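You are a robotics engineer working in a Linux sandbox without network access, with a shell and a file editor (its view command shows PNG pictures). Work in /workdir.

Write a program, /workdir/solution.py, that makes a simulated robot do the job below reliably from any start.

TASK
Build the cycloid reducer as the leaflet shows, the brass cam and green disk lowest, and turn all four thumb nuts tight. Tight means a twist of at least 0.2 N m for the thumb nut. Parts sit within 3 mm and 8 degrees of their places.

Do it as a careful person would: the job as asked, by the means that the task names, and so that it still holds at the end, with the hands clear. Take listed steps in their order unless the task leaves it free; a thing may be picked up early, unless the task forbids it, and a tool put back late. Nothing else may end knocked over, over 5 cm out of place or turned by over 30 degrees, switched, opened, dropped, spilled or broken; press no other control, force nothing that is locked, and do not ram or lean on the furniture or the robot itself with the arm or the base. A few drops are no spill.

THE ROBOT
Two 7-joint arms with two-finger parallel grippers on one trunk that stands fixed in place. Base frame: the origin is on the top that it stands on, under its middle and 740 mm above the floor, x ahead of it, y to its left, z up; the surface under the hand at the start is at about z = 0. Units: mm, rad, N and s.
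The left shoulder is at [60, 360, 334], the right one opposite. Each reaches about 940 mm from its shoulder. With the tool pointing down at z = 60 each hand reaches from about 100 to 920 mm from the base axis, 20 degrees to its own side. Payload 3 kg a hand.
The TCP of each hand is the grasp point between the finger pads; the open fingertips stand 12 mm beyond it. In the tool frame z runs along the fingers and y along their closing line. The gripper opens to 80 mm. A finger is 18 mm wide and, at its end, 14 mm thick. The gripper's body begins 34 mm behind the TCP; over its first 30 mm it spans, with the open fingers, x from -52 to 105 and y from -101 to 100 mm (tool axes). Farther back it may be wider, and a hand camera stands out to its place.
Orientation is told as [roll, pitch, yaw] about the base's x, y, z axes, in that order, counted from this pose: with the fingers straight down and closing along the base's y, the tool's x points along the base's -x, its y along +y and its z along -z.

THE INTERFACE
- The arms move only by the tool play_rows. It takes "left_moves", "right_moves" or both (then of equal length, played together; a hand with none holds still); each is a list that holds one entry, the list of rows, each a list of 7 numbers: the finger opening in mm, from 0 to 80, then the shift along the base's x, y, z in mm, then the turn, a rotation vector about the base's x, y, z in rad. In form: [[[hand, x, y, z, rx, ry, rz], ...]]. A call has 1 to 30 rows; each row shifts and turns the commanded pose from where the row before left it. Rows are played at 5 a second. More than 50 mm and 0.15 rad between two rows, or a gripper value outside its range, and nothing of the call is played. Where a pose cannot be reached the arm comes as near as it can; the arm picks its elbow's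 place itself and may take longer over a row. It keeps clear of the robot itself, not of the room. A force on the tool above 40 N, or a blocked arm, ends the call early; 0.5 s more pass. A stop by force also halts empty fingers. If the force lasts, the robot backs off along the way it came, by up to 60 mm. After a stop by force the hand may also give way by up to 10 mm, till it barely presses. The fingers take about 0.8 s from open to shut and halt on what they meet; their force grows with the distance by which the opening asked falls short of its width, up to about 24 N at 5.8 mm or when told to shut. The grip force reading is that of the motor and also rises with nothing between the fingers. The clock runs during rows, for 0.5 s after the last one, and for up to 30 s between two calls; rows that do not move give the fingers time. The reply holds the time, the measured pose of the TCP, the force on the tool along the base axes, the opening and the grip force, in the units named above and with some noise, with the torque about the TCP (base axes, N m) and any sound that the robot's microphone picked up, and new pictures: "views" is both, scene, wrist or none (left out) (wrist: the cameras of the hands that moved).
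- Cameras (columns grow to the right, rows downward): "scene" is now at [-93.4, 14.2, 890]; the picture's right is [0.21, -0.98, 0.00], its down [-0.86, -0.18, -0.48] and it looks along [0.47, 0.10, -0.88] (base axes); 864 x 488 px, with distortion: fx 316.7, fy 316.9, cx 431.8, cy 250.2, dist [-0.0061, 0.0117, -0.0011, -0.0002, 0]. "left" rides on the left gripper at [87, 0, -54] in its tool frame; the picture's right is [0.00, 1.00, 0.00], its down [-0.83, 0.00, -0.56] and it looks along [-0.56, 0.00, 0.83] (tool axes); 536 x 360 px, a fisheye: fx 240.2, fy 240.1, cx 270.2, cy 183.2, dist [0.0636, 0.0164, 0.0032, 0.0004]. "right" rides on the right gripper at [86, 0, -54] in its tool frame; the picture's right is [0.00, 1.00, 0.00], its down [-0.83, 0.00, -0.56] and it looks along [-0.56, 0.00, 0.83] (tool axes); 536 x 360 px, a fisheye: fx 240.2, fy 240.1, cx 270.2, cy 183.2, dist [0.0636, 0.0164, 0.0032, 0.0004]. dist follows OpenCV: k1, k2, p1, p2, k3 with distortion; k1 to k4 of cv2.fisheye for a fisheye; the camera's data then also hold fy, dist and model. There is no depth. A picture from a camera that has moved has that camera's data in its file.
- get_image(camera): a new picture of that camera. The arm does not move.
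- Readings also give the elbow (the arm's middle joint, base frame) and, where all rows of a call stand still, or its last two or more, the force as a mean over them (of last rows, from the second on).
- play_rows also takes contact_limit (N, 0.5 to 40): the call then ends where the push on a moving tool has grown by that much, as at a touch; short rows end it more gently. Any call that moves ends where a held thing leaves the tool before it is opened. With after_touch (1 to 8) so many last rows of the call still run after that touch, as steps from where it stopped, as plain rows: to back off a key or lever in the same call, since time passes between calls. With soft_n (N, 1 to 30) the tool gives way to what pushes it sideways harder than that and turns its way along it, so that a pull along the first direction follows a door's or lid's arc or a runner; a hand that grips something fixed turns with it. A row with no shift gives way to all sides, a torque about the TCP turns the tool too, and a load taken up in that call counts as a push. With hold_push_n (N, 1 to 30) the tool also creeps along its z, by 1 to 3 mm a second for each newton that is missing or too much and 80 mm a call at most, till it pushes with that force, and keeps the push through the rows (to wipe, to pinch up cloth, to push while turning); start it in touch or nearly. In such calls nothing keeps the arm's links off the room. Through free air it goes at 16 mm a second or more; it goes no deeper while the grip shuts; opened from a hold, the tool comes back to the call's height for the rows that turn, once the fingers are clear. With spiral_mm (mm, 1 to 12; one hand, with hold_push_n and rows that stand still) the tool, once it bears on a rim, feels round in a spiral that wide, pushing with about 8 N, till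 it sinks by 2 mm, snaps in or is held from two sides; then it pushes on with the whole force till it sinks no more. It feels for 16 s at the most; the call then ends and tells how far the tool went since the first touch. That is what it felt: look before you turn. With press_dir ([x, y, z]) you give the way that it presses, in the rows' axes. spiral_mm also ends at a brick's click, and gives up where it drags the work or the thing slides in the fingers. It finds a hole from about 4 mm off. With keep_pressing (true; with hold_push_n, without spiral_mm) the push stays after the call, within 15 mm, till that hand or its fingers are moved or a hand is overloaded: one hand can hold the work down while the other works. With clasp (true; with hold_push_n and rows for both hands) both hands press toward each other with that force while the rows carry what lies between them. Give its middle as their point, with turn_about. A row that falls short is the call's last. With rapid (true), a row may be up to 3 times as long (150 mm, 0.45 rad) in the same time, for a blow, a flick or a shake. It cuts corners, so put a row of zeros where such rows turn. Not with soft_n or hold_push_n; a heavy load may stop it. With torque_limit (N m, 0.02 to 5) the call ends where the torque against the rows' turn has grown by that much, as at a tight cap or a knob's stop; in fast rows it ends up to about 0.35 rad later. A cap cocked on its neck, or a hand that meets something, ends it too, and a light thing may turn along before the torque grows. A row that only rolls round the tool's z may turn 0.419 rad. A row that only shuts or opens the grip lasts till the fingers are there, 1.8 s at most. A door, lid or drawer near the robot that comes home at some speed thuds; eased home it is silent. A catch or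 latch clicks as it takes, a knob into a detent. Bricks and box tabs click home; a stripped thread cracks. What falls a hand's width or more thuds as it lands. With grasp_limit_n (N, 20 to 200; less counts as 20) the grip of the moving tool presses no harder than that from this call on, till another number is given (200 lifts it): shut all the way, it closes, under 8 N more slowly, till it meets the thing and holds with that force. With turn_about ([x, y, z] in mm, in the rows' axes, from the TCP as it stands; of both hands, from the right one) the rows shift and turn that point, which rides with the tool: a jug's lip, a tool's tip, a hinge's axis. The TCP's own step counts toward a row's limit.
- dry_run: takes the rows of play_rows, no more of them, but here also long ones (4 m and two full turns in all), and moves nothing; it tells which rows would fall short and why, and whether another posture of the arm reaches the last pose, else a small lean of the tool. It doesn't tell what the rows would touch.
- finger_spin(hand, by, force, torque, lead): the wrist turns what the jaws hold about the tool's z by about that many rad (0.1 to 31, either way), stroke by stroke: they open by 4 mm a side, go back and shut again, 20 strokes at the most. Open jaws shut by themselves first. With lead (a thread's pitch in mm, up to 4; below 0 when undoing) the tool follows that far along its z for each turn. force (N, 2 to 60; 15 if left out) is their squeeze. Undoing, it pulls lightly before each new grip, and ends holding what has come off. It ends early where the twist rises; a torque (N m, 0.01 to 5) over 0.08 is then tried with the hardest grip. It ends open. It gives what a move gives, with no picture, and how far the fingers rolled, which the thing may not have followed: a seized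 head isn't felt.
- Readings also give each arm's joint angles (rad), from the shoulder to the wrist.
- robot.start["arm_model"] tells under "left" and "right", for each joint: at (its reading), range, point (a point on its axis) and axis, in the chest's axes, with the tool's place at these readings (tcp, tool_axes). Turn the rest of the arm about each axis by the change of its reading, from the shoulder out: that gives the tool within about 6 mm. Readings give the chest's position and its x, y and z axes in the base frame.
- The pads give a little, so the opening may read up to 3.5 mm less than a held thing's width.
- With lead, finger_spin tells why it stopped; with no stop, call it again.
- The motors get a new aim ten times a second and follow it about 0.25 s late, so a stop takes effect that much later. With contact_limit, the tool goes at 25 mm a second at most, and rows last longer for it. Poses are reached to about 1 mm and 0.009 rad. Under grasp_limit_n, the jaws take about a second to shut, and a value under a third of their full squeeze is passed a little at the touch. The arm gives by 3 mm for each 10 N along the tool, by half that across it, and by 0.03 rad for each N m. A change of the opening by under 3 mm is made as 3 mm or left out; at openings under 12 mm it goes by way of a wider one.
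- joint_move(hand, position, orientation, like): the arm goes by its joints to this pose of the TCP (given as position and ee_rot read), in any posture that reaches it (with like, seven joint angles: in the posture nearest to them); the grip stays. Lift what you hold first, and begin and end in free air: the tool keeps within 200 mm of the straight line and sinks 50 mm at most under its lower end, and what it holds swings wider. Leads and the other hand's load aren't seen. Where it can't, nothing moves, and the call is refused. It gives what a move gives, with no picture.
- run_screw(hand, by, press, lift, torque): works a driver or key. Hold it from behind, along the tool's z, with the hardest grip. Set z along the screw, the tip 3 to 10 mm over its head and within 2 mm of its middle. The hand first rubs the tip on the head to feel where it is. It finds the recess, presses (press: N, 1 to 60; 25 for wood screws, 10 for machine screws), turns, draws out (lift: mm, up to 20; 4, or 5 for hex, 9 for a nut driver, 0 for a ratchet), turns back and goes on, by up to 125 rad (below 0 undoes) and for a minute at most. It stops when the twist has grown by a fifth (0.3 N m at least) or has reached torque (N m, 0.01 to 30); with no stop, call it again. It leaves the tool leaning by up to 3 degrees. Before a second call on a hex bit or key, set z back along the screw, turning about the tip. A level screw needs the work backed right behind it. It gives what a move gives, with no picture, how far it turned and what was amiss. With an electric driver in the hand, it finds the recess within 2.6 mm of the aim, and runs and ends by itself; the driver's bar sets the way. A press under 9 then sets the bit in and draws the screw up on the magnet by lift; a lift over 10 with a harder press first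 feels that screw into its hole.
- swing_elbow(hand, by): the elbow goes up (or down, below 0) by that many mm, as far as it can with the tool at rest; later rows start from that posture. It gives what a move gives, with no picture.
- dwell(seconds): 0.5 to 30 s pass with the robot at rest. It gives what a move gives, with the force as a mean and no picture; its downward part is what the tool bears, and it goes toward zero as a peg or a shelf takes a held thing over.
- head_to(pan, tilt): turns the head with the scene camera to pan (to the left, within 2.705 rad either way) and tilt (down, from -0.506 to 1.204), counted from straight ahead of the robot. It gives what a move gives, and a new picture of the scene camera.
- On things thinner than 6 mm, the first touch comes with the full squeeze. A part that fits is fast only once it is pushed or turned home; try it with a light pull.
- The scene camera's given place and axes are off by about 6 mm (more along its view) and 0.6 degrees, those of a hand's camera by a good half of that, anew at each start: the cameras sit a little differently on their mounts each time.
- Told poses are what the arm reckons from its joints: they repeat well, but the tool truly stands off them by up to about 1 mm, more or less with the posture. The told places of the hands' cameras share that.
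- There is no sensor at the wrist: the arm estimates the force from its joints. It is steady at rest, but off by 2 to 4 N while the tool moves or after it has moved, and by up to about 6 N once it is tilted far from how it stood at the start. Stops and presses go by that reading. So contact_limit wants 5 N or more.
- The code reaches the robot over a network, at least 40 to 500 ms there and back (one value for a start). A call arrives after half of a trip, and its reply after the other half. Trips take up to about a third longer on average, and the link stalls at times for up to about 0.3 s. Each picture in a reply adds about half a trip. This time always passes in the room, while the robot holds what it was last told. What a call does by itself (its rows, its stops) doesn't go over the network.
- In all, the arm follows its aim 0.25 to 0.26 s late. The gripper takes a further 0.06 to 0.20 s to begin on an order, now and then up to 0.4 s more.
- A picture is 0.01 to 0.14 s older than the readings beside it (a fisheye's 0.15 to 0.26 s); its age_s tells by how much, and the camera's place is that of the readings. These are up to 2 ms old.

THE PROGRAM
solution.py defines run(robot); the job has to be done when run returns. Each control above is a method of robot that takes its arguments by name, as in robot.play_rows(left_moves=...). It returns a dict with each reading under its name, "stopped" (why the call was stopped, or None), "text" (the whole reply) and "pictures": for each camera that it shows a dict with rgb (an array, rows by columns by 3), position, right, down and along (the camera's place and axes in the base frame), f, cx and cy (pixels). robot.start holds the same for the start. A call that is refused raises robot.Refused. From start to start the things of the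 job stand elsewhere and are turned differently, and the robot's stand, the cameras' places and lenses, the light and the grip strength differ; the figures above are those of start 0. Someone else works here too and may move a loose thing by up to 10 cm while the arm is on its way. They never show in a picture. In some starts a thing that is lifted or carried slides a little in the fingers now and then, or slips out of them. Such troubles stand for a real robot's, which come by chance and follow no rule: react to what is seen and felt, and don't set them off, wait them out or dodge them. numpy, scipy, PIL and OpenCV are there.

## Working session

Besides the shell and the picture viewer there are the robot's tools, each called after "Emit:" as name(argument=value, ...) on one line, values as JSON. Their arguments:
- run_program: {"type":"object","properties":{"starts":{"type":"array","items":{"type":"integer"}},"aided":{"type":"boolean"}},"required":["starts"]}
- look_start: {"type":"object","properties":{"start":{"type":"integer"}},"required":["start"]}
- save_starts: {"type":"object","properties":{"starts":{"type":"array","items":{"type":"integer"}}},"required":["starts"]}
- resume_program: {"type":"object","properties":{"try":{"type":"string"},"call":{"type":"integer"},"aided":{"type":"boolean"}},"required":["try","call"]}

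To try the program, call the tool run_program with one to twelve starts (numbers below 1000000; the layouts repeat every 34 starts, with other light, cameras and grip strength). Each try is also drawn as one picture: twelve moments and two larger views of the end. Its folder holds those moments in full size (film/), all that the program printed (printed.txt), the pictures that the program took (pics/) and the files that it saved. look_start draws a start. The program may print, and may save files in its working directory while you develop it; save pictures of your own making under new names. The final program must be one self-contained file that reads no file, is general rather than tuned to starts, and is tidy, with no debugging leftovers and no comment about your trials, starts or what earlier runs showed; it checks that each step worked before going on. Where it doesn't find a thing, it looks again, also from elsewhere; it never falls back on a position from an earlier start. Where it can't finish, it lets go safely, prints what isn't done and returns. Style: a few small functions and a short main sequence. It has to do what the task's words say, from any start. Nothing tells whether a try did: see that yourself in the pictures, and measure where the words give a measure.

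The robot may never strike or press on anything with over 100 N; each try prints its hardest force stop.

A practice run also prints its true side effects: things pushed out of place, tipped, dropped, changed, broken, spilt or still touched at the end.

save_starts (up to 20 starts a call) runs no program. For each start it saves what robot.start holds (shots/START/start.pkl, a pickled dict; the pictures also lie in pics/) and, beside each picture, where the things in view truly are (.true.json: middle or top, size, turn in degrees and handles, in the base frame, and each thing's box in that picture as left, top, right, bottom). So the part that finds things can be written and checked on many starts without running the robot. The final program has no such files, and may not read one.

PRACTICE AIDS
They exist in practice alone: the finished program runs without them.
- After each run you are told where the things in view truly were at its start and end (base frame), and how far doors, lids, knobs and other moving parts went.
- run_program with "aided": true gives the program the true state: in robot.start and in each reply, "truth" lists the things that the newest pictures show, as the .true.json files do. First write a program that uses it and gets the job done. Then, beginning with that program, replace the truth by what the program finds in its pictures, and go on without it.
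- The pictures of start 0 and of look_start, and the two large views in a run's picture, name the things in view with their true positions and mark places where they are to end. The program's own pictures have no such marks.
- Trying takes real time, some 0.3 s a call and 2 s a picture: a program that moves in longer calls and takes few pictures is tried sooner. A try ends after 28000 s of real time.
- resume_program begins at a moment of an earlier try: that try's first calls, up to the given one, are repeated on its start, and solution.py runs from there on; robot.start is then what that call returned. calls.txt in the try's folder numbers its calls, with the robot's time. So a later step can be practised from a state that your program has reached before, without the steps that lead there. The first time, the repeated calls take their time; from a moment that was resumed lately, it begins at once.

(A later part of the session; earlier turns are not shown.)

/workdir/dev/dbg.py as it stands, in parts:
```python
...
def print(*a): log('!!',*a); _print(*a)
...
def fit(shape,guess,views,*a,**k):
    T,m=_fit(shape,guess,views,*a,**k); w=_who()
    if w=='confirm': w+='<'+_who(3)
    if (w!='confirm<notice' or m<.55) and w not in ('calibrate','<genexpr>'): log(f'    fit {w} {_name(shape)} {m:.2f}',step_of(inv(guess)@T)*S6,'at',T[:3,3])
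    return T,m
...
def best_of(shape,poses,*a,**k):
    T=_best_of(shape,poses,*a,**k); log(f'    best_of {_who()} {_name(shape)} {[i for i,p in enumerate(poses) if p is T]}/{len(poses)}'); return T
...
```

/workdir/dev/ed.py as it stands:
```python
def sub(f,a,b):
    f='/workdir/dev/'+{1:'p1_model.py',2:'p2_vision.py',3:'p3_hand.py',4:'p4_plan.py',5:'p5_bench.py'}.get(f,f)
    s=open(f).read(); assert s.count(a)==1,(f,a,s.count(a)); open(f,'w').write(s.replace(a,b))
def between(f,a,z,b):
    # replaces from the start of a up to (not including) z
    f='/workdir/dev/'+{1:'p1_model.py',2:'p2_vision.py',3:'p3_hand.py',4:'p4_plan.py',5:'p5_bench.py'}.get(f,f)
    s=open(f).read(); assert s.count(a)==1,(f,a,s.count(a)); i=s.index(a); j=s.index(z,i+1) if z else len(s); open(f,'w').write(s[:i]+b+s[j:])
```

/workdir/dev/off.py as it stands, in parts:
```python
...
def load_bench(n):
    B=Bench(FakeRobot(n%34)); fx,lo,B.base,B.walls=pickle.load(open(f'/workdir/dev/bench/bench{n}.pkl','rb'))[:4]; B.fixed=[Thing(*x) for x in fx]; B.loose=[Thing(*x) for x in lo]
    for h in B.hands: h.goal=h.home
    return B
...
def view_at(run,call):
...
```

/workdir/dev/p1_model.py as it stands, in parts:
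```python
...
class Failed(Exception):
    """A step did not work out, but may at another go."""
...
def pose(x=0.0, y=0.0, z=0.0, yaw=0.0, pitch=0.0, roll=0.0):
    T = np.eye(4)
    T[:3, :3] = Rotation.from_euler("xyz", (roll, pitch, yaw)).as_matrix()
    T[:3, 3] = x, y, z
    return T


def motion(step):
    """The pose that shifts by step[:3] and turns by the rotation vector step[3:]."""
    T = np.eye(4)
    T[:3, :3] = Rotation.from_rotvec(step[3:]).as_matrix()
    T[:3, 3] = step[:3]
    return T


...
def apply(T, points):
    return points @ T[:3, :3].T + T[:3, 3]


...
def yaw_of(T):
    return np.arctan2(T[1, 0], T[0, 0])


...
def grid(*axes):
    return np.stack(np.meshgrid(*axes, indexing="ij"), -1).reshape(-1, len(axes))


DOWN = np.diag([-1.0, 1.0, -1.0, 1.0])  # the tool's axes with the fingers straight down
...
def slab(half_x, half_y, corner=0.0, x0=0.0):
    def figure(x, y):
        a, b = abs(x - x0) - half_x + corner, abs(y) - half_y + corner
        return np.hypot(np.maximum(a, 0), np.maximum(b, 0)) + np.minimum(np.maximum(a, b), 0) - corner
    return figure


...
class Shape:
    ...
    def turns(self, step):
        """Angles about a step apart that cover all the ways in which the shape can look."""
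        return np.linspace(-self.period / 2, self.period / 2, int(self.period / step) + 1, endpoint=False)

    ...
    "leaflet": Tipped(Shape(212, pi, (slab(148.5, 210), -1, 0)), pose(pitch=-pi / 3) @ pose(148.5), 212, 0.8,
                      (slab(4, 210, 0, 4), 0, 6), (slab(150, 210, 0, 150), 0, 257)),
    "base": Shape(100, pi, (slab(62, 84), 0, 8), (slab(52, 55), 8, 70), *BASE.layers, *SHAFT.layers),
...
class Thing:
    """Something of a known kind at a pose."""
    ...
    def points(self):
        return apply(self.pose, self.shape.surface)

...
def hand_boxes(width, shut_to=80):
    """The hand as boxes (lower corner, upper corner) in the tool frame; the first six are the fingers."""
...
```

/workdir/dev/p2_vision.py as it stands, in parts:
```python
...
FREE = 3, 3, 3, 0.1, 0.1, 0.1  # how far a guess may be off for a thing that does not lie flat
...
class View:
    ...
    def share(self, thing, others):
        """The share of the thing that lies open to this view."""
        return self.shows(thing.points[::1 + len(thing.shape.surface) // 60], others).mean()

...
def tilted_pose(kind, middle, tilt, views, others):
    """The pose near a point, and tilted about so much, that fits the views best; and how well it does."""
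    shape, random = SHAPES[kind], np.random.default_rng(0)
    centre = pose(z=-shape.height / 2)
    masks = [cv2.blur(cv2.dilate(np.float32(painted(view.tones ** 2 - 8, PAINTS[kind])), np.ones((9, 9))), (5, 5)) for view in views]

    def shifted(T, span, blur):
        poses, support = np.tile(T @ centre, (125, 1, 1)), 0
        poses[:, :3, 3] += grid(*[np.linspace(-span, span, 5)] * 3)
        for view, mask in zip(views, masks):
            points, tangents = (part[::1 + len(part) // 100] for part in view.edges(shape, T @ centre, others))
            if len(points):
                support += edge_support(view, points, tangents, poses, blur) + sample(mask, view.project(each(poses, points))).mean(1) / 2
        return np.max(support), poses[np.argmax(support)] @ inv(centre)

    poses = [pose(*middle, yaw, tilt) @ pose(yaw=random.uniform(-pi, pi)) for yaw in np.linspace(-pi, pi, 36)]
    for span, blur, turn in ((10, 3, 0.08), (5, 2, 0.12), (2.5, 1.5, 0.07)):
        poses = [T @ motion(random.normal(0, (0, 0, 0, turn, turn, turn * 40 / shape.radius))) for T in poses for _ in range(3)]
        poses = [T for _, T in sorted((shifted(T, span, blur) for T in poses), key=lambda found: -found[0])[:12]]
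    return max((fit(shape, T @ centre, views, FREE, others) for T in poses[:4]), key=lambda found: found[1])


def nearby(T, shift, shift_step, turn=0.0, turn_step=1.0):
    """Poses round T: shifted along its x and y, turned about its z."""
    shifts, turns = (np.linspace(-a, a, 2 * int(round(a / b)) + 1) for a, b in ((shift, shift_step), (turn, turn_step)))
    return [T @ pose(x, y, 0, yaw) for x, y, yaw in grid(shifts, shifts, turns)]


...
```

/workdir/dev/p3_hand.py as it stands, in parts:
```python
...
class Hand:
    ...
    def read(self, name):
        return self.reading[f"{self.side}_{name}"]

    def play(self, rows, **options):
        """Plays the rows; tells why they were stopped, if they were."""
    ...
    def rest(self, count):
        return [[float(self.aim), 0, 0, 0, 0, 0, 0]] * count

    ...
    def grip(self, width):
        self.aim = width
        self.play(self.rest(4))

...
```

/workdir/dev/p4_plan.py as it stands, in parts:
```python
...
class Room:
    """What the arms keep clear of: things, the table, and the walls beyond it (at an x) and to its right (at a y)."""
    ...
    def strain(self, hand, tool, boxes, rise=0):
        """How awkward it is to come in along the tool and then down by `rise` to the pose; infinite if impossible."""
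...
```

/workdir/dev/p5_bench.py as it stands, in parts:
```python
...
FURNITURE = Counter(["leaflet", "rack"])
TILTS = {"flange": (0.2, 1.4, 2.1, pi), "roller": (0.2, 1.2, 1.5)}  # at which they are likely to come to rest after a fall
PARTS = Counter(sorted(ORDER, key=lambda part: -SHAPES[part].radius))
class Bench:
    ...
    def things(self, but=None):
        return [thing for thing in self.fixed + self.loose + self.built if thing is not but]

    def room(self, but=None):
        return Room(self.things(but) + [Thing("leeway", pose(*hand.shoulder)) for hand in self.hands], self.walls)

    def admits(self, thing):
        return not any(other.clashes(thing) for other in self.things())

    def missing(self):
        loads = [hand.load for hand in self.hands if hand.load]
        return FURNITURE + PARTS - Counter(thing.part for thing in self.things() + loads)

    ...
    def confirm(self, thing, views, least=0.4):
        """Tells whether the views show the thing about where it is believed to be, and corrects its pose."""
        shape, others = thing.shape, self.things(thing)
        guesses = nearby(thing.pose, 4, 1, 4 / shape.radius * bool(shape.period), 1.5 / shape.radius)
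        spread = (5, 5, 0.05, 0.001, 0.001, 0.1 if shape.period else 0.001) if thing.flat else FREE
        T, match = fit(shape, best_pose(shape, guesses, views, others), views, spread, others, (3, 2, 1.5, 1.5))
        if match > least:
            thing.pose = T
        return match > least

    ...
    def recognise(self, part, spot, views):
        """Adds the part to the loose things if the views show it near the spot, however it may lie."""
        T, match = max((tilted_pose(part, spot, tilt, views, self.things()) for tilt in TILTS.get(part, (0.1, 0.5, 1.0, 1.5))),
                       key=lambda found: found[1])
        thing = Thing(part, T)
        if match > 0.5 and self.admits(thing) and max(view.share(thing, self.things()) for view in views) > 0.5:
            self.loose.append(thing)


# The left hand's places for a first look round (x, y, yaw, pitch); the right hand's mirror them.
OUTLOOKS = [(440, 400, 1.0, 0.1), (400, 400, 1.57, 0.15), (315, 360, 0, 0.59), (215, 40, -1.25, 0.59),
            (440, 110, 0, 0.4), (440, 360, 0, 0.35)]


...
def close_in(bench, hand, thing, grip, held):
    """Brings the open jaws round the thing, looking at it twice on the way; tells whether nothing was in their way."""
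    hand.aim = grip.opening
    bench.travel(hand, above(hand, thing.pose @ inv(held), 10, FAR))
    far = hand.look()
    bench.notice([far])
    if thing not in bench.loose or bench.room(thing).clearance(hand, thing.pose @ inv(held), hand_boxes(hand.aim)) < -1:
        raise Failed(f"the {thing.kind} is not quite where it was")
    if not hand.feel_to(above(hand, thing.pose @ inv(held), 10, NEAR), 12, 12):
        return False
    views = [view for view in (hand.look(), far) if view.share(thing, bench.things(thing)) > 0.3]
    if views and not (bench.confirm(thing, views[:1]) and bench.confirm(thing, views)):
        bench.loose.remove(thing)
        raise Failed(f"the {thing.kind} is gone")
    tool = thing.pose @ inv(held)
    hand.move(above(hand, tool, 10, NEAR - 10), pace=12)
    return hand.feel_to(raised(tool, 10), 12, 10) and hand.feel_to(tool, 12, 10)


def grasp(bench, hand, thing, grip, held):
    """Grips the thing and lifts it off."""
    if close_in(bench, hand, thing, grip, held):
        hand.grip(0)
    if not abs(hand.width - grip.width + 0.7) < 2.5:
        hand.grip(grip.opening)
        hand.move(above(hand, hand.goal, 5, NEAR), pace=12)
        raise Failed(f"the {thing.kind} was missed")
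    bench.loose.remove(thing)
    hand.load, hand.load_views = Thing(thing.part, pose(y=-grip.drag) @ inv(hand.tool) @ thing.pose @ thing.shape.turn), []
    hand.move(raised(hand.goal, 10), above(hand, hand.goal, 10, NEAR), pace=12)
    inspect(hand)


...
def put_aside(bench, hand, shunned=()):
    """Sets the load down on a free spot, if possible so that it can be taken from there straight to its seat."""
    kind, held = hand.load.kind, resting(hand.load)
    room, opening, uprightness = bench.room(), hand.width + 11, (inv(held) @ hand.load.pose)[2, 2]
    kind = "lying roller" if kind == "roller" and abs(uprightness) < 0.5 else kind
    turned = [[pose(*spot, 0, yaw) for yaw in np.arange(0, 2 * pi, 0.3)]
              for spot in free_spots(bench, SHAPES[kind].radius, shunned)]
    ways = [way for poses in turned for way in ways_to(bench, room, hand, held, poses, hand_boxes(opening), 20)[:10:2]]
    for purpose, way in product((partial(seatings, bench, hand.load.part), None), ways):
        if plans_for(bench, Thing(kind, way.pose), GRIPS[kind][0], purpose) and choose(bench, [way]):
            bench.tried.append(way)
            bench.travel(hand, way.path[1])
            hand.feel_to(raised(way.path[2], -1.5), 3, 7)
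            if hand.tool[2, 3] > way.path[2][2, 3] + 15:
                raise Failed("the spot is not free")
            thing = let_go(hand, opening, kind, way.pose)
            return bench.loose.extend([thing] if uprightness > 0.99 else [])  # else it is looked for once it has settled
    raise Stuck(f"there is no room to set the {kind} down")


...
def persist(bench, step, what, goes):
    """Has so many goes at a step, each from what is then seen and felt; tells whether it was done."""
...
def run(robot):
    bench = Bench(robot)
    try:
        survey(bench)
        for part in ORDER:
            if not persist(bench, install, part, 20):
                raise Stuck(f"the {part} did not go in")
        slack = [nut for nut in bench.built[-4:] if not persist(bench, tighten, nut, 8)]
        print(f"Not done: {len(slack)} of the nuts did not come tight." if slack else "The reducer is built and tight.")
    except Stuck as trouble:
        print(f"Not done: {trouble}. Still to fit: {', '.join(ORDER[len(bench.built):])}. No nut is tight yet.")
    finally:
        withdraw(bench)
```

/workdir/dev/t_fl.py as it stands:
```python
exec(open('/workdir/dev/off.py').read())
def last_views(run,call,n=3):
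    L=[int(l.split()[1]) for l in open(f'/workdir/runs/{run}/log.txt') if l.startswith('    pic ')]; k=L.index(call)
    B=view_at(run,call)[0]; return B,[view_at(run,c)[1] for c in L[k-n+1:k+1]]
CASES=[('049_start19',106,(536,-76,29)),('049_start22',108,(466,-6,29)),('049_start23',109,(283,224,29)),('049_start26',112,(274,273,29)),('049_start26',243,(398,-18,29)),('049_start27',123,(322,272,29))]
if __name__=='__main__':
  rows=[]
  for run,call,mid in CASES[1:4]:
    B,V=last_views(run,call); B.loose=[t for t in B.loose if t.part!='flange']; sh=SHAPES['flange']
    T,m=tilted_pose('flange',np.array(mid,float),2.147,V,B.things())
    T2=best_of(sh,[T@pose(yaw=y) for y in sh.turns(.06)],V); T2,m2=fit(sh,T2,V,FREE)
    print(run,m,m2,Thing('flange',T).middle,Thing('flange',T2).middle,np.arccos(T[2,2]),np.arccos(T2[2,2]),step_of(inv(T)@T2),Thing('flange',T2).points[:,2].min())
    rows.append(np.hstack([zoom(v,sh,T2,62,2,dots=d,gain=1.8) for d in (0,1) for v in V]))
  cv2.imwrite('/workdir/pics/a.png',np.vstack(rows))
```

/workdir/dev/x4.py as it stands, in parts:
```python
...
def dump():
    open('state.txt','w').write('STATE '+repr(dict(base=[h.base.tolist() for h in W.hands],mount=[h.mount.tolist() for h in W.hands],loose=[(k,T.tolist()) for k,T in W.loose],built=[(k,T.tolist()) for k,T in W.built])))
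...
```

```bash
cd /workdir/dev; cat > /tmp/e1.py <<'EOF'
exec(open('/workdir/dev/ed.py').read())
sub(3,"""        self.aim = width
        self.play(self.rest(4))""","""        self.aim = min(width, 80)
        self.play(self.rest(4))""")
sub(5,"room, opening, uprightness = bench.room(), hand.width + 11, (inv(held)","room, opening, uprightness = bench.room(), min(hand.width + 11, 80), (inv(held)")
sub(2,"""    return max((fit(shape, T @ centre, views, FREE, others) for T in poses[:4]), key=lambda found: found[1])
""","""    T = max((fit(shape, T @ centre, views, FREE, others) for T in poses[:4]), key=lambda found: found[1])[0]
    T = best_of(shape, [T @ pose(yaw=yaw) for yaw in shape.turns(2.5 / shape.radius)], views, others)
    return fit(shape, T, views, FREE, others)
""")
sub(5,'''"flange": (0.2, 1.4, 2.1, pi), "roller"''','''"flange": (0.2, 1.2, 2.15, pi), "roller"''')
between(5,"        T, match = max((tilted_pose(part, spot","\n\n\n# The left hand's places",'''        found = [tilted_pose(part, spot, tilt, views, self.things()) for tilt in TILTS.get(part, (0.1, 0.5, 1.0, 1.5))]
        for T, match in sorted(found, key=lambda sighting: -sighting[1]):
            thing = Thing(part, T)
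            if (match > 0.4 and self.missing()[part] and self.admits(thing) and self.bears(thing)
                    and max(view.share(thing, self.things()) for view in views) > 0.5):
                self.loose.append(thing)
                break''')
sub(5,'''    def missing(self):''','''    def bears(self, thing):
        """Tells whether the thing would rest on the table or on something known."""
        lowest = thing.points[:, 2].min()
        return lowest > -4 and min(lowest, cKDTree(Room(self.things(), self.walls).points).query(thing.points)[0].min()) < 7

    def missing(self):''')
sub(5,'''        bench.loose.remove(thing)
        raise Failed(f"the {thing.kind} is gone")''','''        bench.loose.remove(thing)
        bench.recognise(thing.part, thing.middle, views)
        raise Failed(f"the {thing.kind} is not as it was")''')
sub(5,"way.path[2][2, 3] + 15:","way.path[2][2, 3] + 8:")
sub(5,"guesses = nearby(thing.pose, 4, 1, 4 / shape.radius * bool(shape.period), 1.5 / shape.radius)",
      "guesses = nearby(thing.pose, 4, 1, 4 / shape.radius * bool(shape.period and thing.flat), 1.5 / shape.radius)")
EOF
python3 /tmp/e1.py; cat > t_fl2.py <<'EOF'
exec(open('/workdir/dev/t_fl.py').read().split("if __name__")[0])
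_t=tilted_pose
def tilted_pose(k,*a):
    T,m=_t(k,*a); th=Thing(k,T); print('   ',k,round(a[1],2),f'{m:.2f}',th.middle,f'tilt {np.arccos(T[2,2]):.2f} low {th.points[:,2].min():.1f}',B.admits(th),B.bears(th)); return T,m
C=[(*c,'flange') for c in CASES]
for run,call,mid,part in C[int(sys.argv[1])::2]:
    B,V=last_views(run,call); B.loose=[t for t in B.loose if t.part!=part]; t0=time.time(); n=len(B.loose)
    for h in B.hands: h.load=None
    B.recognise(part,np.array(mid,float)+(5,-4,0),V); print(run,call,[t.middle for t in B.loose[n:]],round(time.time()-t0),flush=True)
EOF
(OMP_NUM_THREADS=1 python3 t_fl2.py 0 > /tmp/a0.txt 2>&1 &); OMP_NUM_THREADS=1 python3 t_fl2.py 1 > /tmp/a1.txt 2>&1; sleep 15; cat /tmp/a0.txt /tmp/a1.txt
```

```text
    flange 0.2 0.42 [535.8  -79.45  34.35] tilt 0.20 low 3.6 False True
    flange 1.2 0.50 [533.65 -66.91  35.79] tilt 0.98 low -6.9 False False
    flange 2.15 0.56 [534.47 -77.1   29.14] tilt 2.11 low -1.0 False True
    flange 3.14 0.42 [538.11 -75.89  24.04] tilt 2.65 low -7.2 False False
049_start19 106 [] 28
    flange 0.2 0.46 [281.26 225.89  34.88] tilt 0.39 low -0.5 True True
    flange 1.2 0.43 [281.42 220.94  30.03] tilt 1.17 low -10.1 True False
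    flange 2.15 0.46 [281.05 228.16  29.01] tilt 2.08 low -1.9 True True
    flange 3.14 0.41 [286.76 227.92  11.76] tilt 2.61 low -19.6 False False
049_start23 109 [array([281.05, 228.16,  29.01])] 31
    flange 0.2 0.38 [401.14 -23.62  38.96] tilt 0.43 low 2.7 True True
    flange 1.2 0.42 [404.21 -23.58  32.88] tilt 0.95 low -9.9 True False
    flange 2.15 0.49 [397.45 -16.77  29.01] tilt 2.07 low -2.1 True True
    flange 3.14 0.41 [403.35 -18.27  23.54] tilt 2.78 low -6.6 True False
049_start26 243 [array([397.45, -16.77,  29.01])] 30
    flange 0.2 0.30 [460.93  -9.99  38.2 ] tilt 0.50 low 0.4 True True
    flange 1.2 0.42 [455.63  -4.78  34.4 ] tilt 0.99 low -7.3 True False
    flange 2.15 0.64 [465.43  -6.33  29.48] tilt 2.15 low -0.7 True True
    flange 3.14 0.24 [461.23  -7.    21.58] tilt 2.95 low -6.5 True False
049_start22 108 [array([465.43,  -6.33,  29.48])] 30
    flange 0.2 0.34 [271.58 275.76  39.76] tilt 0.36 low 4.5 True True
    flange 1.2 0.43 [266.99 276.69  34.5 ] tilt 1.04 low -7.9 True False
    flange 2.15 0.68 [275.21 273.2   28.87] tilt 2.13 low -1.1 True True
    flange 3.14 0.39 [281.59 279.56  13.49] tilt 2.61 low -17.9 True False
049_start26 112 [array([275.21, 273.2 ,  28.87])] 29
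    flange 0.2 0.28 [322.17 266.27  41.44] tilt 0.33 low 6.9 True True
    flange 1.2 0.39 [323.79 262.72  35.83] tilt 0.98 low -7.0 True False
    flange 2.15 0.63 [321.69 272.18  29.04] tilt 2.13 low -1.0 True True
    flange 3.14 0.25 [322.31 274.83  17.89] tilt 2.83 low -11.7 True False
049_start27 123 [array([321.69, 272.18,  29.04])] 29
```

```bash
cd /workdir; grep -n "tilted\|TRUTH\|!!\|DROP\|> grasp\|> put" runs/049_start19/log.txt | head -40; python3 - <<'EOF'
exec(open('/workdir/dev/off.py').read())
B,v=view_at('049_start19',106)
for t in B.fixed+B.loose: print(t.kind,t.pose[:3,3],round(yaw_of(t.pose),2))
EOF
```

```text
51:  > grasp left flange [442.8 -72.3  -0.1] tilt 0.00 grip [] polar [578.7 -48.7  49.9 -13.9  44.2  26.6] call 72
53:    TRUTH output flange [443.0, -73.0, 25.0] tilt 0
62:    TRUTH output flange [433.0, -90.0, 51.0] tilt 0
66:    DROP flange tilt 1.17 at [ 520.  -190.    91.1]
70:    TRUTH output flange [536.0, -76.0, 29.0] tilt 123
76:    tilted flange 0.41 [534.9 -79.3  34.9] tilt 0.18 call 106
77:    tilted flange 0.41 [532.7 -71.   32.1] tilt 1.10 call 106
78:    tilted flange 0.53 [534.3 -77.1  29.3] tilt 2.12 call 106
79:    tilted flange 0.39 [532.7 -76.   21.5] tilt 2.64 call 106
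94:    tilted flange 0.20 [173.9 -73.7  22.7] tilt 0.52 call 142
95:    tilted flange 0.19 [180.2 -70.   26.6] tilt 1.13 call 142
96:    tilted flange 0.21 [180.2 -94.9  34. ] tilt 2.17 call 142
97:    tilted flange 0.18 [181.4 -92.7  15.1] tilt 3.13 call 142
171:    tilted flange 0.07 [ 411.1  779.8   19.3] tilt 0.58 call 316
172:    tilted flange 0.07 [ 416.6  775.8   14.4] tilt 1.54 call 316
173:    tilted flange 0.16 [ 412.2  785.6   39.5] tilt 2.13 call 316
174:    tilted flange 0.05 [ 414.1  786.7   18.1] tilt 2.94 call 316
182:    tilted flange 0.39 [526.3 -83.8  24.9] tilt 0.33 call 330
183:    tilted flange 0.40 [538.3 -92.2  24.1] tilt 1.69 call 330
184:    tilted flange 0.47 [533.3 -84.2  26.9] tilt 2.00 call 330
185:    tilted flange 0.41 [531.  -84.4  12.6] tilt 2.96 call 330
190:    tilted flange 0.12 [ 477.3  766.5   35.6] tilt 0.22 call 340
191:    tilted flange 0.07 [ 485.7  767.6   18.4] tilt 1.26 call 340
192:    tilted flange 0.09 [ 479.4  763.4   26.7] tilt 2.08 call 340
193:    tilted flange 0.07 [ 477.5  762.    15.9] tilt 2.73 call 340
199:    tilted flange 0.11 [ 552.1  765.1   29.3] tilt 0.30 call 351
200:    tilted flange 0.15 [ 564.8  748.6   28.4] tilt 1.53 call 351
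201:    tilted flange 0.07 [ 551.   759.2   25.5] tilt 1.92 call 351
202:    tilted flange 0.08 [ 557.9  761.7   15.8] tilt 2.71 call 351
207:    tilted flange 0.06 [ 282.8  777.8   25.6] tilt 0.57 call 361
208:    tilted flange 0.07 [ 273.6  774.1   12.4] tilt 1.66 call 361
209:    tilted flange 0.10 [ 278.4  775.6   29.6] tilt 2.04 call 361
210:    tilted flange 0.06 [ 288.1  778.3   12.1] tilt 2.84 call 361
214:    tilted flange 0.06 [ 345.2  779.    23.2] tilt 0.49 call 370
215:    tilted flange 0.07 [ 350.9  774.    16.7] tilt 1.54 call 370
216:    tilted flange 0.16 [ 351.7  783.9   38.4] tilt 2.11 call 370
217:    tilted flange 0.05 [ 341.4  778.2   10.9] tilt 2.65 call 370
218:!! flange STUCK Stuck('the flange was not found')
221:!! steel cam upright True
222:!! flange STUCK StopIteration()
mast [0. 0. 0.] 0.0
arm [ 59.9 360.    0. ] 0.0
arm [  59.9 -360.     0. ] 0.0
base [309.17  50.    -0.42] 0.0
leaflet [567.81  84.25   0.01] -0.02
rack [ 279.84 -199.43    0.02] -1.57
cover [463.56 289.27   0.03] -0.24
green disk [289.6  252.33  -0.1 ] 0.08
yellow disk [250.16 524.89   0.02] 0.36
bearing [ 642.17 -380.29    0.  ] 0.0
brass cam [160.68 219.3   -0.  ] 2.77
steel cam [189.38  35.07  -0.  ] -0.32
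nut [  93.79 -210.27   -0.01] 0.1
nut [ 647.42 -203.43   -0.01] -0.28
nut [ 333.38 -355.69    0.  ] -0.2
nut [ 186.5  -231.35   -0.01] -0.21
roller [ 472.3  -262.98    0.  ] 0.0
roller [ 274.36 -366.53    0.  ] -0.0
roller [367.8  -93.38  -0.  ] 0.0
roller [ 464.31 -400.91    0.  ] -0.0
roller [195.05 -72.9   -0.  ] -0.0
roller [145.22 -70.37  -0.  ] -0.0
roller [191.92  81.21   0.01] -0.0
roller [494.29  16.69  -0.01] 0.0
```

```bash
cd /workdir/dev; cat > /tmp/e2.py <<'EOF'
exec(open('/workdir/dev/ed.py').read())
between(5,"        found = [tilted_pose(part, spot","\n\n\n# The left hand's places",'''        best, least = [], 0.54
        for tilt in TILTS.get(part, (0.1, 0.5, 1.0, 1.5)):
            T, match = tilted_pose(part, spot, tilt, views, self.things())
            thing = Thing(part, T)
            merit = match + 0.12 * self.bears(thing)
            if (merit > least and thing.points[:, 2].min() > -4 and self.admits(thing)
                    and max(view.share(thing, self.things()) for view in views) > 0.5):
                best, least = [thing], merit
        self.loose += best''')
between(5,"    def bears(self","    def missing",'''    def bears(self, thing):
        """Tells whether the table and the known things would hold the thing up as it lies."""
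        points, known = thing.points, cKDTree(Room(self.things(), self.walls).points)
        feet = points[(points[:, 2] < min(points[:, 2].min(), 3) + 4) | (known.query(points)[0] < 7)] - thing.middle
        return all((feet @ (cos(angle), sin(angle), 0) > -5).any() for angle in np.arange(0, 2 * pi, 0.4))

''')
sub(1,"(slab(150, 210, 0, 150), 0, 257)","(slab(140, 210, 0, 160), 0, 257)")
EOF
python3 /tmp/e2.py; sed -i "s/^C=.*/C=[(*c,'flange') for c in CASES]+[('049_start27',554,None,'steel cam')]/" t_fl2.py; grep -n "call 554\|call 55[0-9]" ../runs/049_start27/log.txt; grep -n TRUTH ../runs/049_start27/log.txt; grep -n "tilted steel cam" ../runs/049_start*/log.txt | awk '$5>0.42' | head -30
```

```text
357:    tilted steel cam 0.33 [415.  -49.4  16.2] tilt 0.42 call 554
358:    tilted steel cam 0.36 [413.2 -49.5  14.3] tilt 0.96 call 554
359:    tilted steel cam 0.48 [416.7 -50.9  17. ] tilt 1.28 call 554
360:    tilted steel cam 0.48 [417.1 -50.3  16.5] tilt 1.83 call 554
53:    TRUTH output flange [407.0, -89.0, 25.0] tilt 0
62:    TRUTH output flange [424.0, -79.0, 50.0] tilt 0
71:    TRUTH output flange [322.0, 272.0, 29.0] tilt 123
231:    TRUTH steel cam [433.0, 156.0, 5.0] tilt 0
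240:    TRUTH steel cam [448.0, 169.0, 30.0] tilt 0
249:    TRUTH steel cam [414.0, -49.0, 15.0] tilt 90
../runs/049_start22/log.txt:266:    tilted steel cam 0.73 [ 320.7  368.3   14.9] tilt 1.51 call 423
../runs/049_start22/log.txt:267:    tilted steel cam 0.81 [ 321.5  368.7   15. ] tilt 1.57 call 423
../runs/049_start26/log.txt:136:    tilted steel cam 0.81 [ 296.1  208.1   15.4] tilt 1.58 call 171
../runs/049_start27/log.txt:359:    tilted steel cam 0.48 [416.7 -50.9  17. ] tilt 1.28 call 554
../runs/049_start27/log.txt:360:    tilted steel cam 0.48 [417.1 -50.3  16.5] tilt 1.83 call 554
../runs/049_start27/log.txt:379:    tilted steel cam 0.97 [572.4 -65.2  -7. ] tilt 1.03 call 584
../runs/049_start27/log.txt:380:    tilted steel cam 0.65 [584.4 -62.7  20.1] tilt 1.48 call 584
../runs/049_start27/log.txt:407:    tilted steel cam 0.46 [413.2 -49.3  14.8] tilt 0.96 call 646
../runs/049_start27/log.txt:408:    tilted steel cam 0.73 [413.8 -49.2  15.1] tilt 1.55 call 646
../runs/049_start27/log.txt:409:    tilted steel cam 0.81 [413.8 -49.4  15.1] tilt 1.57 call 646
```

```bash
cd /workdir/dev; cat > /tmp/e3.py <<'EOF'
exec(open('/workdir/dev/ed.py').read())
sub(5,'''    if not abs(hand.width - grip.width + 0.7) < 2.5:
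        hand.grip(grip.opening)
''','''    if not abs(hand.width - grip.width + 0.7) < 2.5:
        if hand.width < 5:
            bench.loose.remove(thing)
        hand.grip(grip.opening)
''')
sub(5,"persist(bench, install, part, 20)","persist(bench, install, part, 30)")
sub(5,"    except Stuck as trouble:","    except (Stuck, robot.Refused) as trouble:")
EOF
python3 /tmp/e3.py; sed -i "s/('049_start27',554,None,'steel cam')/('049_start27',554,(414,-49,15),'steel cam')/" t_fl2.py
(OMP_NUM_THREADS=1 python3 t_fl2.py 0 > /tmp/a0.txt 2>&1 &); OMP_NUM_THREADS=1 python3 t_fl2.py 1 > /tmp/a1.txt 2>&1; sleep 30; cat /tmp/a0.txt /tmp/a1.txt; ls ../shots/18/pics; cat t_exh.py | head -40; python3 - <<'EOF'
exec(open('/workdir/dev/off.py').read())
B=load_bench(18)
for t in B.fixed+B.loose: print(t.kind,t.pose[:3,3],round(yaw_of(t.pose),2))
print(B.walls)
EOF
```

```text
    flange 0.2 0.42 [535.8  -79.45  34.35] tilt 0.20 low 3.6 True False
    flange 1.2 0.50 [533.65 -66.91  35.79] tilt 0.98 low -6.9 True True
    flange 2.15 0.56 [534.47 -77.1   29.14] tilt 2.11 low -1.0 True True
    flange 3.14 0.42 [538.11 -75.89  24.04] tilt 2.65 low -7.2 True True
049_start19 106 [array([534.47, -77.1 ,  29.14])] 28
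    flange 0.2 0.46 [281.26 225.89  34.88] tilt 0.39 low -0.5 True False
    flange 1.2 0.43 [281.42 220.94  30.03] tilt 1.17 low -10.1 True True
    flange 2.15 0.46 [281.05 228.16  29.01] tilt 2.08 low -1.9 True True
    flange 3.14 0.41 [286.76 227.92  11.76] tilt 2.61 low -19.6 False True
049_start23 109 [array([281.05, 228.16,  29.01])] 31
    flange 0.2 0.38 [401.14 -23.62  38.96] tilt 0.43 low 2.7 True False
    flange 1.2 0.42 [404.21 -23.58  32.88] tilt 0.95 low -9.9 True True
    flange 2.15 0.49 [397.45 -16.77  29.01] tilt 2.07 low -2.1 True True
    flange 3.14 0.41 [403.35 -18.27  23.54] tilt 2.78 low -6.6 True True
049_start26 243 [array([397.45, -16.77,  29.01])] 29
    steel cam 0.1 0.37 [414.62 -49.97  15.46] tilt 0.51 low 4.4 True False
    steel cam 0.5 0.34 [416.4  -50.39  17.3 ] tilt 0.72 low 4.3 True True
    steel cam 1.0 0.44 [417.64 -50.73  17.19] tilt 1.26 low 1.8 True True
    steel cam 1.5 0.78 [413.85 -49.07  15.25] tilt 1.57 low 0.6 True True
049_start27 554 [array([413.85, -49.07,  15.25])] 12
    flange 0.2 0.30 [460.93  -9.99  38.2 ] tilt 0.50 low 0.4 True False
    flange 1.2 0.42 [455.63  -4.78  34.4 ] tilt 0.99 low -7.3 True True
    flange 2.15 0.64 [465.43  -6.33  29.48] tilt 2.15 low -0.7 True True
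    flange 3.14 0.24 [461.23  -7.    21.58] tilt 2.95 low -6.5 True True
049_start22 108 [array([465.43,  -6.33,  29.48])] 30
    flange 0.2 0.34 [271.58 275.76  39.76] tilt 0.36 low 4.5 True False
    flange 1.2 0.43 [266.99 276.69  34.5 ] tilt 1.04 low -7.9 True True
    flange 2.15 0.68 [275.21 273.2   28.87] tilt 2.13 low -1.1 True True
    flange 3.14 0.39 [281.59 279.56  13.49] tilt 2.61 low -17.9 True True
049_start26 112 [array([275.21, 273.2 ,  28.87])] 29
    flange 0.2 0.28 [322.17 266.27  41.44] tilt 0.33 low 6.9 True False
    flange 1.2 0.39 [323.79 262.72  35.83] tilt 0.98 low -7.0 True True
    flange 2.15 0.63 [321.69 272.18  29.04] tilt 2.13 low -1.0 True True
    flange 3.14 0.25 [322.31 274.83  17.89] tilt 2.83 low -11.7 True True
049_start27 123 [array([321.69, 272.18,  29.04])] 29
000_left.json
000_left.png
000_left.true.json
000_right.json
000_right.png
000_right.true.json
000_scene.json
000_scene.png
000_scene.true.json
from off import *
rng=np.random.default_rng(0)
for a in sys.argv[1:]:
    n,x,y=map(int,a.split(',')); B=load_bench(n); th=min(B.loose,key=lambda t:norm(t.pose[:2,3]-(x,y)))
    B.loose=[th]; room=B.room(th); near=room.points[norm(room.points[:,:2]-(x,y),axis=1)<330]; room.points=near
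    R=th.shape.radius if th.kind!='lying roller' else 12
    offs={'centre':(0,2*R+8),'inner':(37-R,80),'outer':(57+R,80)}
    if th.kind=='bearing': offs.update(wall=(23,16),bore=(47,80),bore_far=(57,80))
    for name,(off,w) in offs.items():
        res=[]
        for k in range(7000):
            hand=B.hands[k%2]; pitch=rng.uniform(-.5,1); roll=0 if k%4<2 else rng.uniform(-.4,.4); s=rng.choice([-1,1]); yaw=rng.uniform(-pi,pi); fx=rng.uniform(-4,4); z=rng.uniform(2.5,max(th.shape.height-6,5))
            turned=pose(pitch=pitch)@pose(roll=roll)@DOWN
            pad=apply(turned,grid([-9,9],[s*(w/2),s*(w/2+14)],[12])); low=pad[pad[:,2].argmin()]
            other=apply(turned,grid([-9,9],[-s*(w/2),-s*(w/2+14)],[12]))
            if other[:,2].min()-low[2]+z<1.5: continue
            T=pose(*th.pose[:2,3],0,yaw)@pose(-low[0]*.5+fx,-(s*off+ (low[1]-s*(w/2+7))*(roll!=0)),z-low[2])@turned
            c=room.strain(hand,T,hand_boxes(w),10)
            if c<np.inf: res.append((round(c,1),hand.side[0],round(pitch,2),round(roll,2),round(yaw,2),int(s),round(z),T[:3,3].round()))
        res.sort(key=lambda r:r[0]); flat=[r for r in res if r[3]==0]
        print(n,th.kind,name,len(res),len(flat),'|',*(flat[:2]),'|',*[r for r in res if r[3]][:1],flush=True)
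mast [0. 0. 0.] 0.0
arm [ 60. 360.   0.] 0.0
arm [  60. -360.    0.] 0.0
base [ 260.26 -199.3    -0.35] 0.0
leaflet [ 502.94 -307.19   -0.02] 0.04
rack [ 229.81 -449.03    0.04] -1.57
cover [333.71   6.29   0.01] -0.36
green disk [  82.23 -146.     -0.01] -0.45
yellow disk [135.14 150.3    0.01] 0.15
flange [ 491.1  -618.74    0.  ] -0.34
bearing [ 174.17 -297.84   -0.05] 0.0
brass cam [400.6  211.44  -0.  ] -0.1
steel cam [ 391.27 -303.2    -0.01] 0.5
nut [ 392.24 -444.34   -0.  ] -0.08
nut [ 442.29 -537.56   -0.  ] -0.33
nut [ 171.72 -650.51   -0.  ] -0.33
roller [ 319.27 -412.13   -0.  ] -0.0
roller [ 467.72 -472.75   -0.  ] 0.0
roller [ 466.7  -367.81   -0.  ] -0.0
roller [ 375.84 -579.02   -0.  ] 0.0
roller [ 152.48 -508.27   -0.01] -0.0
roller [ 302.45 -315.43   -0.  ] 0.0
roller [ 141.43 -231.87   -0.  ] 0.0
roller [ 334.32 -736.48   -0.  ] 0.0
(np.float64(765.0), np.float64(-956.8133018275937))
```

View /workdir/shots/18/pics/000_scene.png

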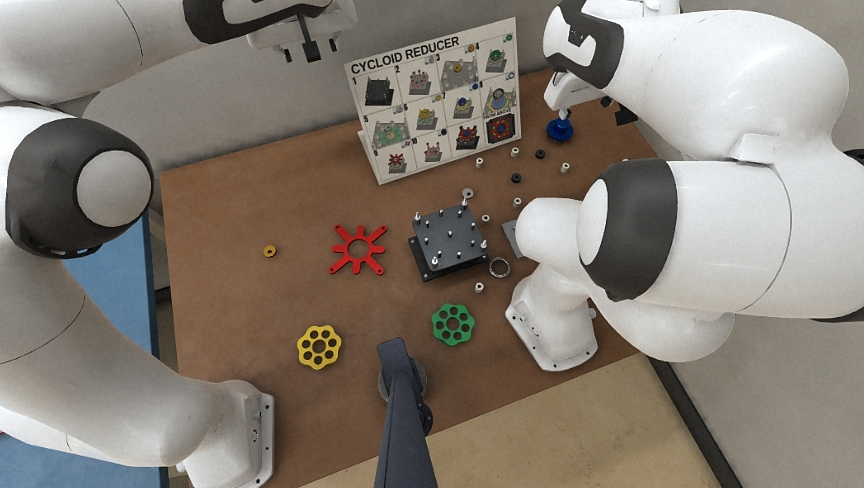

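```bash
cd /workdir/dev; cat > t_exh2.py <<'EOF'
from off import *
rng=np.random.default_rng(int(sys.argv[2]))
n,x,y=map(int,sys.argv[1].split(',')); B=load_bench(n); th=min(B.loose,key=lambda t:norm(t.pose[:2,3]-(x,y)))
B.loose=[th]; room=B.room(th); room.points=room.points[norm(room.points[:,:2]-(x,y),axis=1)<330]
res=[]; t0=time.time(); N=0
while time.time()-t0<100:
    N+=1
    hand=B.hands[rng.integers(2)]; phi=rng.uniform(-pi,pi); tilt=1.3*np.sqrt(rng.uniform()); w=rng.choice([0,80,80]); s=rng.choice([-1,1])
    R=motion(np.r_[0,0,0,tilt*cos(phi),tilt*sin(phi),0])@pose(yaw=rng.uniform(-pi,pi))@DOWN
    pad=apply(R,grid([-9,9],[s*(w/2),s*(w/2+14)],[12])); low=pad[pad[:,2].argmin()]; mid=pad.mean(0)
    a=rng.uniform(-pi,pi); d=rng.choice([rng.uniform(0,8),36]); z=rng.uniform(3,8)
    T=pose(*(th.pose[:2,3]+d*np.array([cos(a),sin(a)])-(low[:2]+mid[:2])/2),z-low[2])@R
    c=room.strain(hand,T,hand_boxes(w),10)
    if c<np.inf: res.append((round(c,1),hand.side[0],int(w),'d',round(d),'a',round(a,1),'pitch/roll',np.arcsin(T[2,:2]),'axis',-T[:3,2],'x',T[:2,0],T[:3,3].round(),T))
res.sort(key=lambda r:r[0]); print(N,len(res))
for r in [r for r in res if r[4]<10][:12]+[r for r in res if r[4]>10][:12]: print(*r[:-1])
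pickle.dump(res,open(f'/tmp/exh{sys.argv[2]}.pkl','wb'))
EOF
(OMP_NUM_THREADS=1 python3 t_exh2.py 18,141,-232 1 > /tmp/a0.txt 2>&1 &); OMP_NUM_THREADS=1 python3 t_exh2.py 18,174,-298 0; sleep 3; cat /tmp/a0.txt
```

```text
115419 4
9.2 r 80 d 36 a -0.1 pitch/roll [ 0.99 -0.28] axis [ 0.76 -0.45  0.47] x [-0.23  0.5 ] [ 187. -343.   36.]
13.4 l 80 d 36 a -1.1 pitch/roll [0.01 0.05] axis [-0.04  0.03  1.  ] x [0.77 0.64] [ 227. -365.   22.]
14.0 l 80 d 36 a -1.3 pitch/roll [-0.58  0.31] axis [0.62 0.05 0.78] x [ 0.72 -0.43] [ 173. -376.   35.]
20.2 l 0 d 36 a -0.7 pitch/roll [ 0.15 -0.32] axis [ 0.07 -0.34  0.94] x [0.81 0.57] [ 201. -314.   22.]
119236 23
10.6 l 80 d 1 a -2.9 pitch/roll [0.05 0.09] axis [ 0.07 -0.08  0.99] x [-0.97 -0.24] [ 125. -185.   22.]
16.6 l 80 d 8 a -2.2 pitch/roll [0.05 0.13] axis [ 0.07 -0.12  0.99] x [-0.98 -0.17] [ 125. -191.   24.]
1.6 l 80 d 36 a 2.6 pitch/roll [-0.22 -0.02] axis [-0.17  0.14  0.98] x [-0.81  0.54] [ 136. -179.   21.]
1.8 l 80 d 36 a -3.1 pitch/roll [-0.31  0.03] axis [0.16 0.26 0.95] x [0.58 0.76] [  70. -207.   21.]
2.5 l 80 d 36 a 2.4 pitch/roll [0.07 0.  ] axis [0.07 0.01 1.  ] x [-0.99 -0.13] [ 104. -159.   18.]
4.5 r 80 d 36 a -3.1 pitch/roll [0.85 0.21] axis [0.22 0.75 0.63] x [ 0.09 -0.66] [  59. -220.   32.]
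4.9 l 80 d 36 a 2.8 pitch/roll [-0.21 -0.11] axis [0.23 0.04 0.97] x [0.79 0.58] [  78. -181.   22.]
5.0 r 80 d 36 a 2.0 pitch/roll [0.48 0.6 ] axis [0.09 0.73 0.68] x [ 0.72 -0.52] [  96. -215.   50.]
5.9 r 80 d 36 a 2.2 pitch/roll [0.58 0.56] axis [0.08 0.76 0.65] x [ 0.64 -0.54] [  85. -215.   48.]
6.3 l 80 d 36 a 2.6 pitch/roll [-0.13 -0.19] axis [ 0.23 -0.03  0.97] x [0.66 0.74] [  75. -182.   29.]
6.4 l 80 d 36 a 2.2 pitch/roll [-0.06 -0.12] axis [ 0.14 -0.01  0.99] x [0.52 0.85] [  77. -180.   27.]
6.6 l 80 d 36 a 1.6 pitch/roll [0.02 0.13] axis [ 0.06 -0.11  0.99] x [-0.94 -0.34] [ 122. -151.   26.]
7.4 l 0 d 36 a 2.3 pitch/roll [ 0.07 -0.3 ] axis [-0.01  0.3   0.95] x [-0.97 -0.25] [ 116. -212.   22.]
7.8 l 80 d 36 a 2.6 pitch/roll [-0.04 -0.08] axis [ 0.08 -0.03  1.  ] x [0.69 0.72] [  72. -182.   23.]
```

```bash
cd /workdir; grep -h "REFUSED" runs/04[1-9]*/log.txt | cut -c1-110 | sed 's/[0-9]\+/N/g' | sort | uniq -c | sort -rn | head; grep -n -B3 -A2 "FORCE" runs/048_*/log.txt | cut -c1-230; awk 'length>120' dev/p[0-9]_*.py | wc -l; awk 'length>130' dev/p[0-9]_*.py | wc -l
```

```text
     27     REFUSED joint_move it found no way there; nothing moved
      3     REFUSED play_rows N.N is not a number from N to N
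40
2
```

```bash
cd /workdir; ls runs | grep 048; ls runs/048_start68; grep -il "force" runs/048_*/*.txt; grep -h -i "hardest\|force stop" -r runs/048_*/*.txt | head -12; grep -n "FORCE" runs/049_*/log.txt | cut -c1-200; grep -n "limit" runs/048_*/log.txt | grep -v "row's line" | cut -c1-260 | head -20
```

```text
048_start68
048_start87
048_start90
048_start91
048_start94
048_start95
048_start96
048_start97
048_start98
048_start99
calls.txt
film
film.png
log.txt
pics
printed.txt
solution.py
state_0079.pkl
state_0104.pkl
state_0135.pkl
state_0161.pkl
state_0184.pkl
state_0211.pkl
state_0235.pkl
state_0262.pkl
state_0288.pkl
state_0315.pkl
state_0341.pkl
state_0375.pkl
state_0400.pkl
state_0424.pkl
state_0453.pkl
state_0478.pkl
state_0501.pkl
state_0523.pkl
state_0546.pkl
state_0570.pkl
state_0581.pkl
state_0592.pkl
state_0603.pkl
state_0619.pkl
state_0634.pkl
state_0647.pkl
state_0658.pkl
state_0671.pkl
state_0684.pkl
state_0695.pkl
state_0708.pkl
runs/048_start68/log.txt:264:    press_in  l [ 324.9  119.8  107.4] F [-1.1 -1.1 -0.3] w 35.2 el 10 ol passed its limit at 40 N (the readings are from after the stop); the commanded pose is now the measured one
runs/048_start90/log.txt:402:    grip  l [365.3 -94.5  12.8] F [ 0.2 -0.4  0.9] w 24.6 el 5 ol passed its limit at 40 N (the readings are from after the stop); the commanded pose is now the measured one
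runs/048_start91/log.txt:430:    move FAILED <follow l [401.1 -47.8 198. ] F [-0.2 -1.   0.9] w 0.0 el 1 ol passed its limit at 45 N (the readings are from after the stop); the commanded pose is now the measured one [0.859, 0.12, 0.021, 2.314, -0.051, 0.653, -
```

```bash
cd /workdir; sed -n 252,272p runs/048_start68/log.txt | cut -c1-220; echo; sed -n 392,410p runs/048_start90/log.txt | cut -c1-220; echo; sed -n 415,440p runs/048_start91/log.txt | cut -c1-250; grep -n -i "40 N\|45 N\|4[0-9] N" runs/048_*/calls.txt | cut -c1-300 | head
```

```text
    fit confirm<close_in green disk 0.82 [-0.1  0.4 -0.  -0.   0.  -0.1] at [351.9 547.8  -0. ]
    fit confirm<close_in green disk 0.83 [ 0.1 -0.2 -0.  -0.  -0.   0.1] at [352.  547.7  -0.1]
    feel_to [ 0.5 -0.1  0.3  0.1  0.2 -0. ] l [ 367.   574.5   27.2] F [ 0.4  0.2  1.5] w 46.2 el 1 
    feel_to [-0.  -0.3 -0.3  0.1  0.2 -0. ] l [ 366.5  574.3   16.6] F [ 0.7 -0.9  0.7] w 46.2 el 1 
    grip  l [ 366.6  574.4   16.7] F [ 0.9 -1.2  0.9] w 35.2 el 1 
    pic 331 left
    fit inspect green disk 0.65 [-0.6 -0.  -0.7  0.1 -0.  -0.3] at [  0.3 -31.   17.4]
    fit inspect green disk 0.68 [-0.1 -0.  -0.2 -0.5 -0.1 -0. ] at [  0.3 -31.1  17.6]
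    pic 335 left
    fit inspect green disk 0.76 [-0.2  0.3  0.  -0.3 -0.  -0. ] at [  0.7 -31.1  17.4]
    fit true_seat BASE 0.62 [-0.1 -0.5 -0.3 -0.  -0.1  0. ] at [309.5 149.5  -0.4]
    feel_to [ 0.5 -0.3  6.3  0.1  0.1 -0.1] l [ 322.8  118.   115.4] F [ 1.1 -0.1 -2.8] w 35.2 el 19 l changed by as much as was asked; the commanded pose now lies on the row's line, as far along as the tool got
    press_in  l [ 324.9  119.8  107.4] F [-1.1 -1.1 -0.3] w 35.2 el 10 ol passed its limit at 40 N (the readings are from after the stop); the commanded pose is now the measured one
    pic 341 left
    best_of check_seat green disk [0]/9
    fit check_seat green disk 0.89 [ 0.1 -0.   0.4 -0.4  0.  -0.8] at [ 309.3  146.4   78. ]
  > install STEEL CAM call 341
    joint_move left [0.571, -0.202, 0.185, 2.847, 0.07, 0.513, -1.988] None
    joint_move left [0.728, -0.197, 0.01, 2.847, -0.002, 0.51, -1.937] None
  > grasp right steel cam [477.3 192.2  -0. ] tilt 0.00 grip [0] polar [692.   52.9  14.5 127.1  -0.   -0. ] call 347
    pic 353 right

    fit check_seat nut 0.98 [ 0.1  0.   0.4 -0.2 -0.1  0.5] at [368.1  -6.7 116. ]
  > install NUT call 457
  > grasp left nut [364.9 -97.   -0. ] tilt 0.00 grip [0] polar [549.3 -56.3  14.5  70.6  -0.   -0. ] call 459
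    pic 462 left
    feel_to [ 0.1  0.8 -2.1  0.3  0.6 -0.6] l [364.2 -95.6  47.4] F [-1.3 -0.5  0.3] w 38.6 el 4 
    pic 464 left
    fit confirm<close_in nut 0.96 [-0.5 -0.3 -0.   0.   0.  -0.8] at [363.6 -96.2  -0. ]
    fit confirm<close_in nut 0.95 [ 0.2  0.1 -0.   0.  -0.   0.1] at [363.8 -96.3  -0. ]
    feel_to [ 0.5  1.2 -1.9  0.4  0.6 -0.4] l [364.3 -95.1  22.6] F [-0.2  0.3  1. ] w 38.6 el 5 
    feel_to [ 0.2  0.7 -1.5  0.4  0.7 -0.6] l [364.  -95.6  13. ] F [ 1.4 -1.1  3.4] w 38.6 el 5 
    grip  l [365.3 -94.5  12.8] F [ 0.2 -0.4  0.9] w 24.6 el 5 ol passed its limit at 40 N (the readings are from after the stop); the commanded pose is now the measured one
    pic 470 left
    fit inspect nut 0.54 [-0.5  1.  -0.1 -0.1  0.4  0.9] at [ 0.2 -1.1 13. ]
    fit inspect nut 0.64 [ 0.2  0.8 -0.2 -0.2  0.5  0. ] at [ 1.7 -0.4 12.2]
    pic 474 left
    fit inspect nut 0.93 [ 0.1  1.1 -0.4  0.1 -0.2 -1.5] at [-0.4 -0.1 13.4]
    fit true_seat BASE 0.90 [ 0.6  0.3 -0.5  0.   0.   0.1] at [310.9  50.5  -0.6]
    feel_to [ 0.5  1.4  6.9  0.5 -0.1 -0.5] l [255.   -5.2 136.2] F [-1.4 -1.   1.5] w 24.6 el 1 l changed by as much as was asked; the commanded pose now lies on the row's line, as far along as the tool got
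    press_in  l [253.4  -6.3 129.6] F [-0.7 -0.2  0.1] w 24.6 el 3  2 (left hand): it sank and bears again, or is held from two sides; the commanded pose is now the measured one

    pic 484 left
    best_of check_seat bearing [0]/11
    fit check_seat bearing 0.70 [-0.8 -0.1  0.1 -0.3 -0.6  0. ] at [ 311.7   51.9  101.7]
  > install COVER call 484
  > grasp left cover [451.1 -13.    0. ] tilt 0.00 grip [0] polar [581.7 -47.1  13.7   7.6  -0.   -0. ] call 486
    pic 489 left
    feel_to [-0.6  0.2 -0.4  0.  -0.1 -0.1] l [455.  -65.6  48.4] F [-1.1  0.2  1.4] w 23.9 el 3 
    pic 491 left
    fit confirm<close_in cover 0.95 [ 0.1 -0.1 -0.1  0.  -0.  -0. ] at [450.2 -12.2  -0. ]
    fit confirm<close_in cover 0.77 [ 0.1  0.  -0.1 -0.  -0.   0. ] at [450.2 -12.3  -0.1]
    feel_to [ 0.1  0.4  0.3  0.1 -0.1 -0.1] l [455.5 -64.7  24. ] F [-1.1  1.7  2. ] w 23.9 el 4 
    feel_to [ 0.1  0.2  0.4  0.1 -0.1 -0.1] l [455.5 -64.9  14.1] F [-0.9  0.4  2. ] w 23.9 el 3 
    grip  l [455.5 -65.   14.2] F [-0.6  0.2  2.6] w 17.7 el 3 
    pic 497 left
    fit inspect cover 0.95 [ 0.6 -0.1 -0.1  0.1 -0.3  0.2] at [52.3 -0.4 14.3]
    move FAILED <follow l [401.1 -47.8 198. ] F [-0.2 -1.   0.9] w 0.0 el 1 ol passed its limit at 45 N (the readings are from after the stop); the commanded pose is now the measured one [0.859, 0.12, 0.021, 2.314, -0.051, 0.653, -0.616]
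!! Trying again: the part slipped out of the fingers.
  > install COVER call 500
    pic 503 left
    fit confirm<discover cover 0.95 [-0.  -0.4  0.  -0.  -0.  -0.3] at [ 484.4   25.8    0. ]
  > grasp left cover [ 484.4   25.8    0. ] tilt 0.00 grip [0] polar [585.5 -35.6  15.6  73.6   6.9 -12.6] call 505
    pic 508 left
    feel_to [-0.5 -0.1 -0.4 -0.3  0.1  0.1] l [ 529.3   19.3   49.4] F [ 0.4  1.1  0.3] w 23.9 el 23 
    pic 510 left
    fit confirm<close_in cover 0.94 [ 0.2 -0.3 -0.1 -0.  -0.  -0. ] at [483.3  24.8  -0.1]
    fit confirm<close_in cover 0.78 [ 0.2  0.  -0.1 -0.  -0.  -0. ] at [483.5  24.9  -0.2]
```

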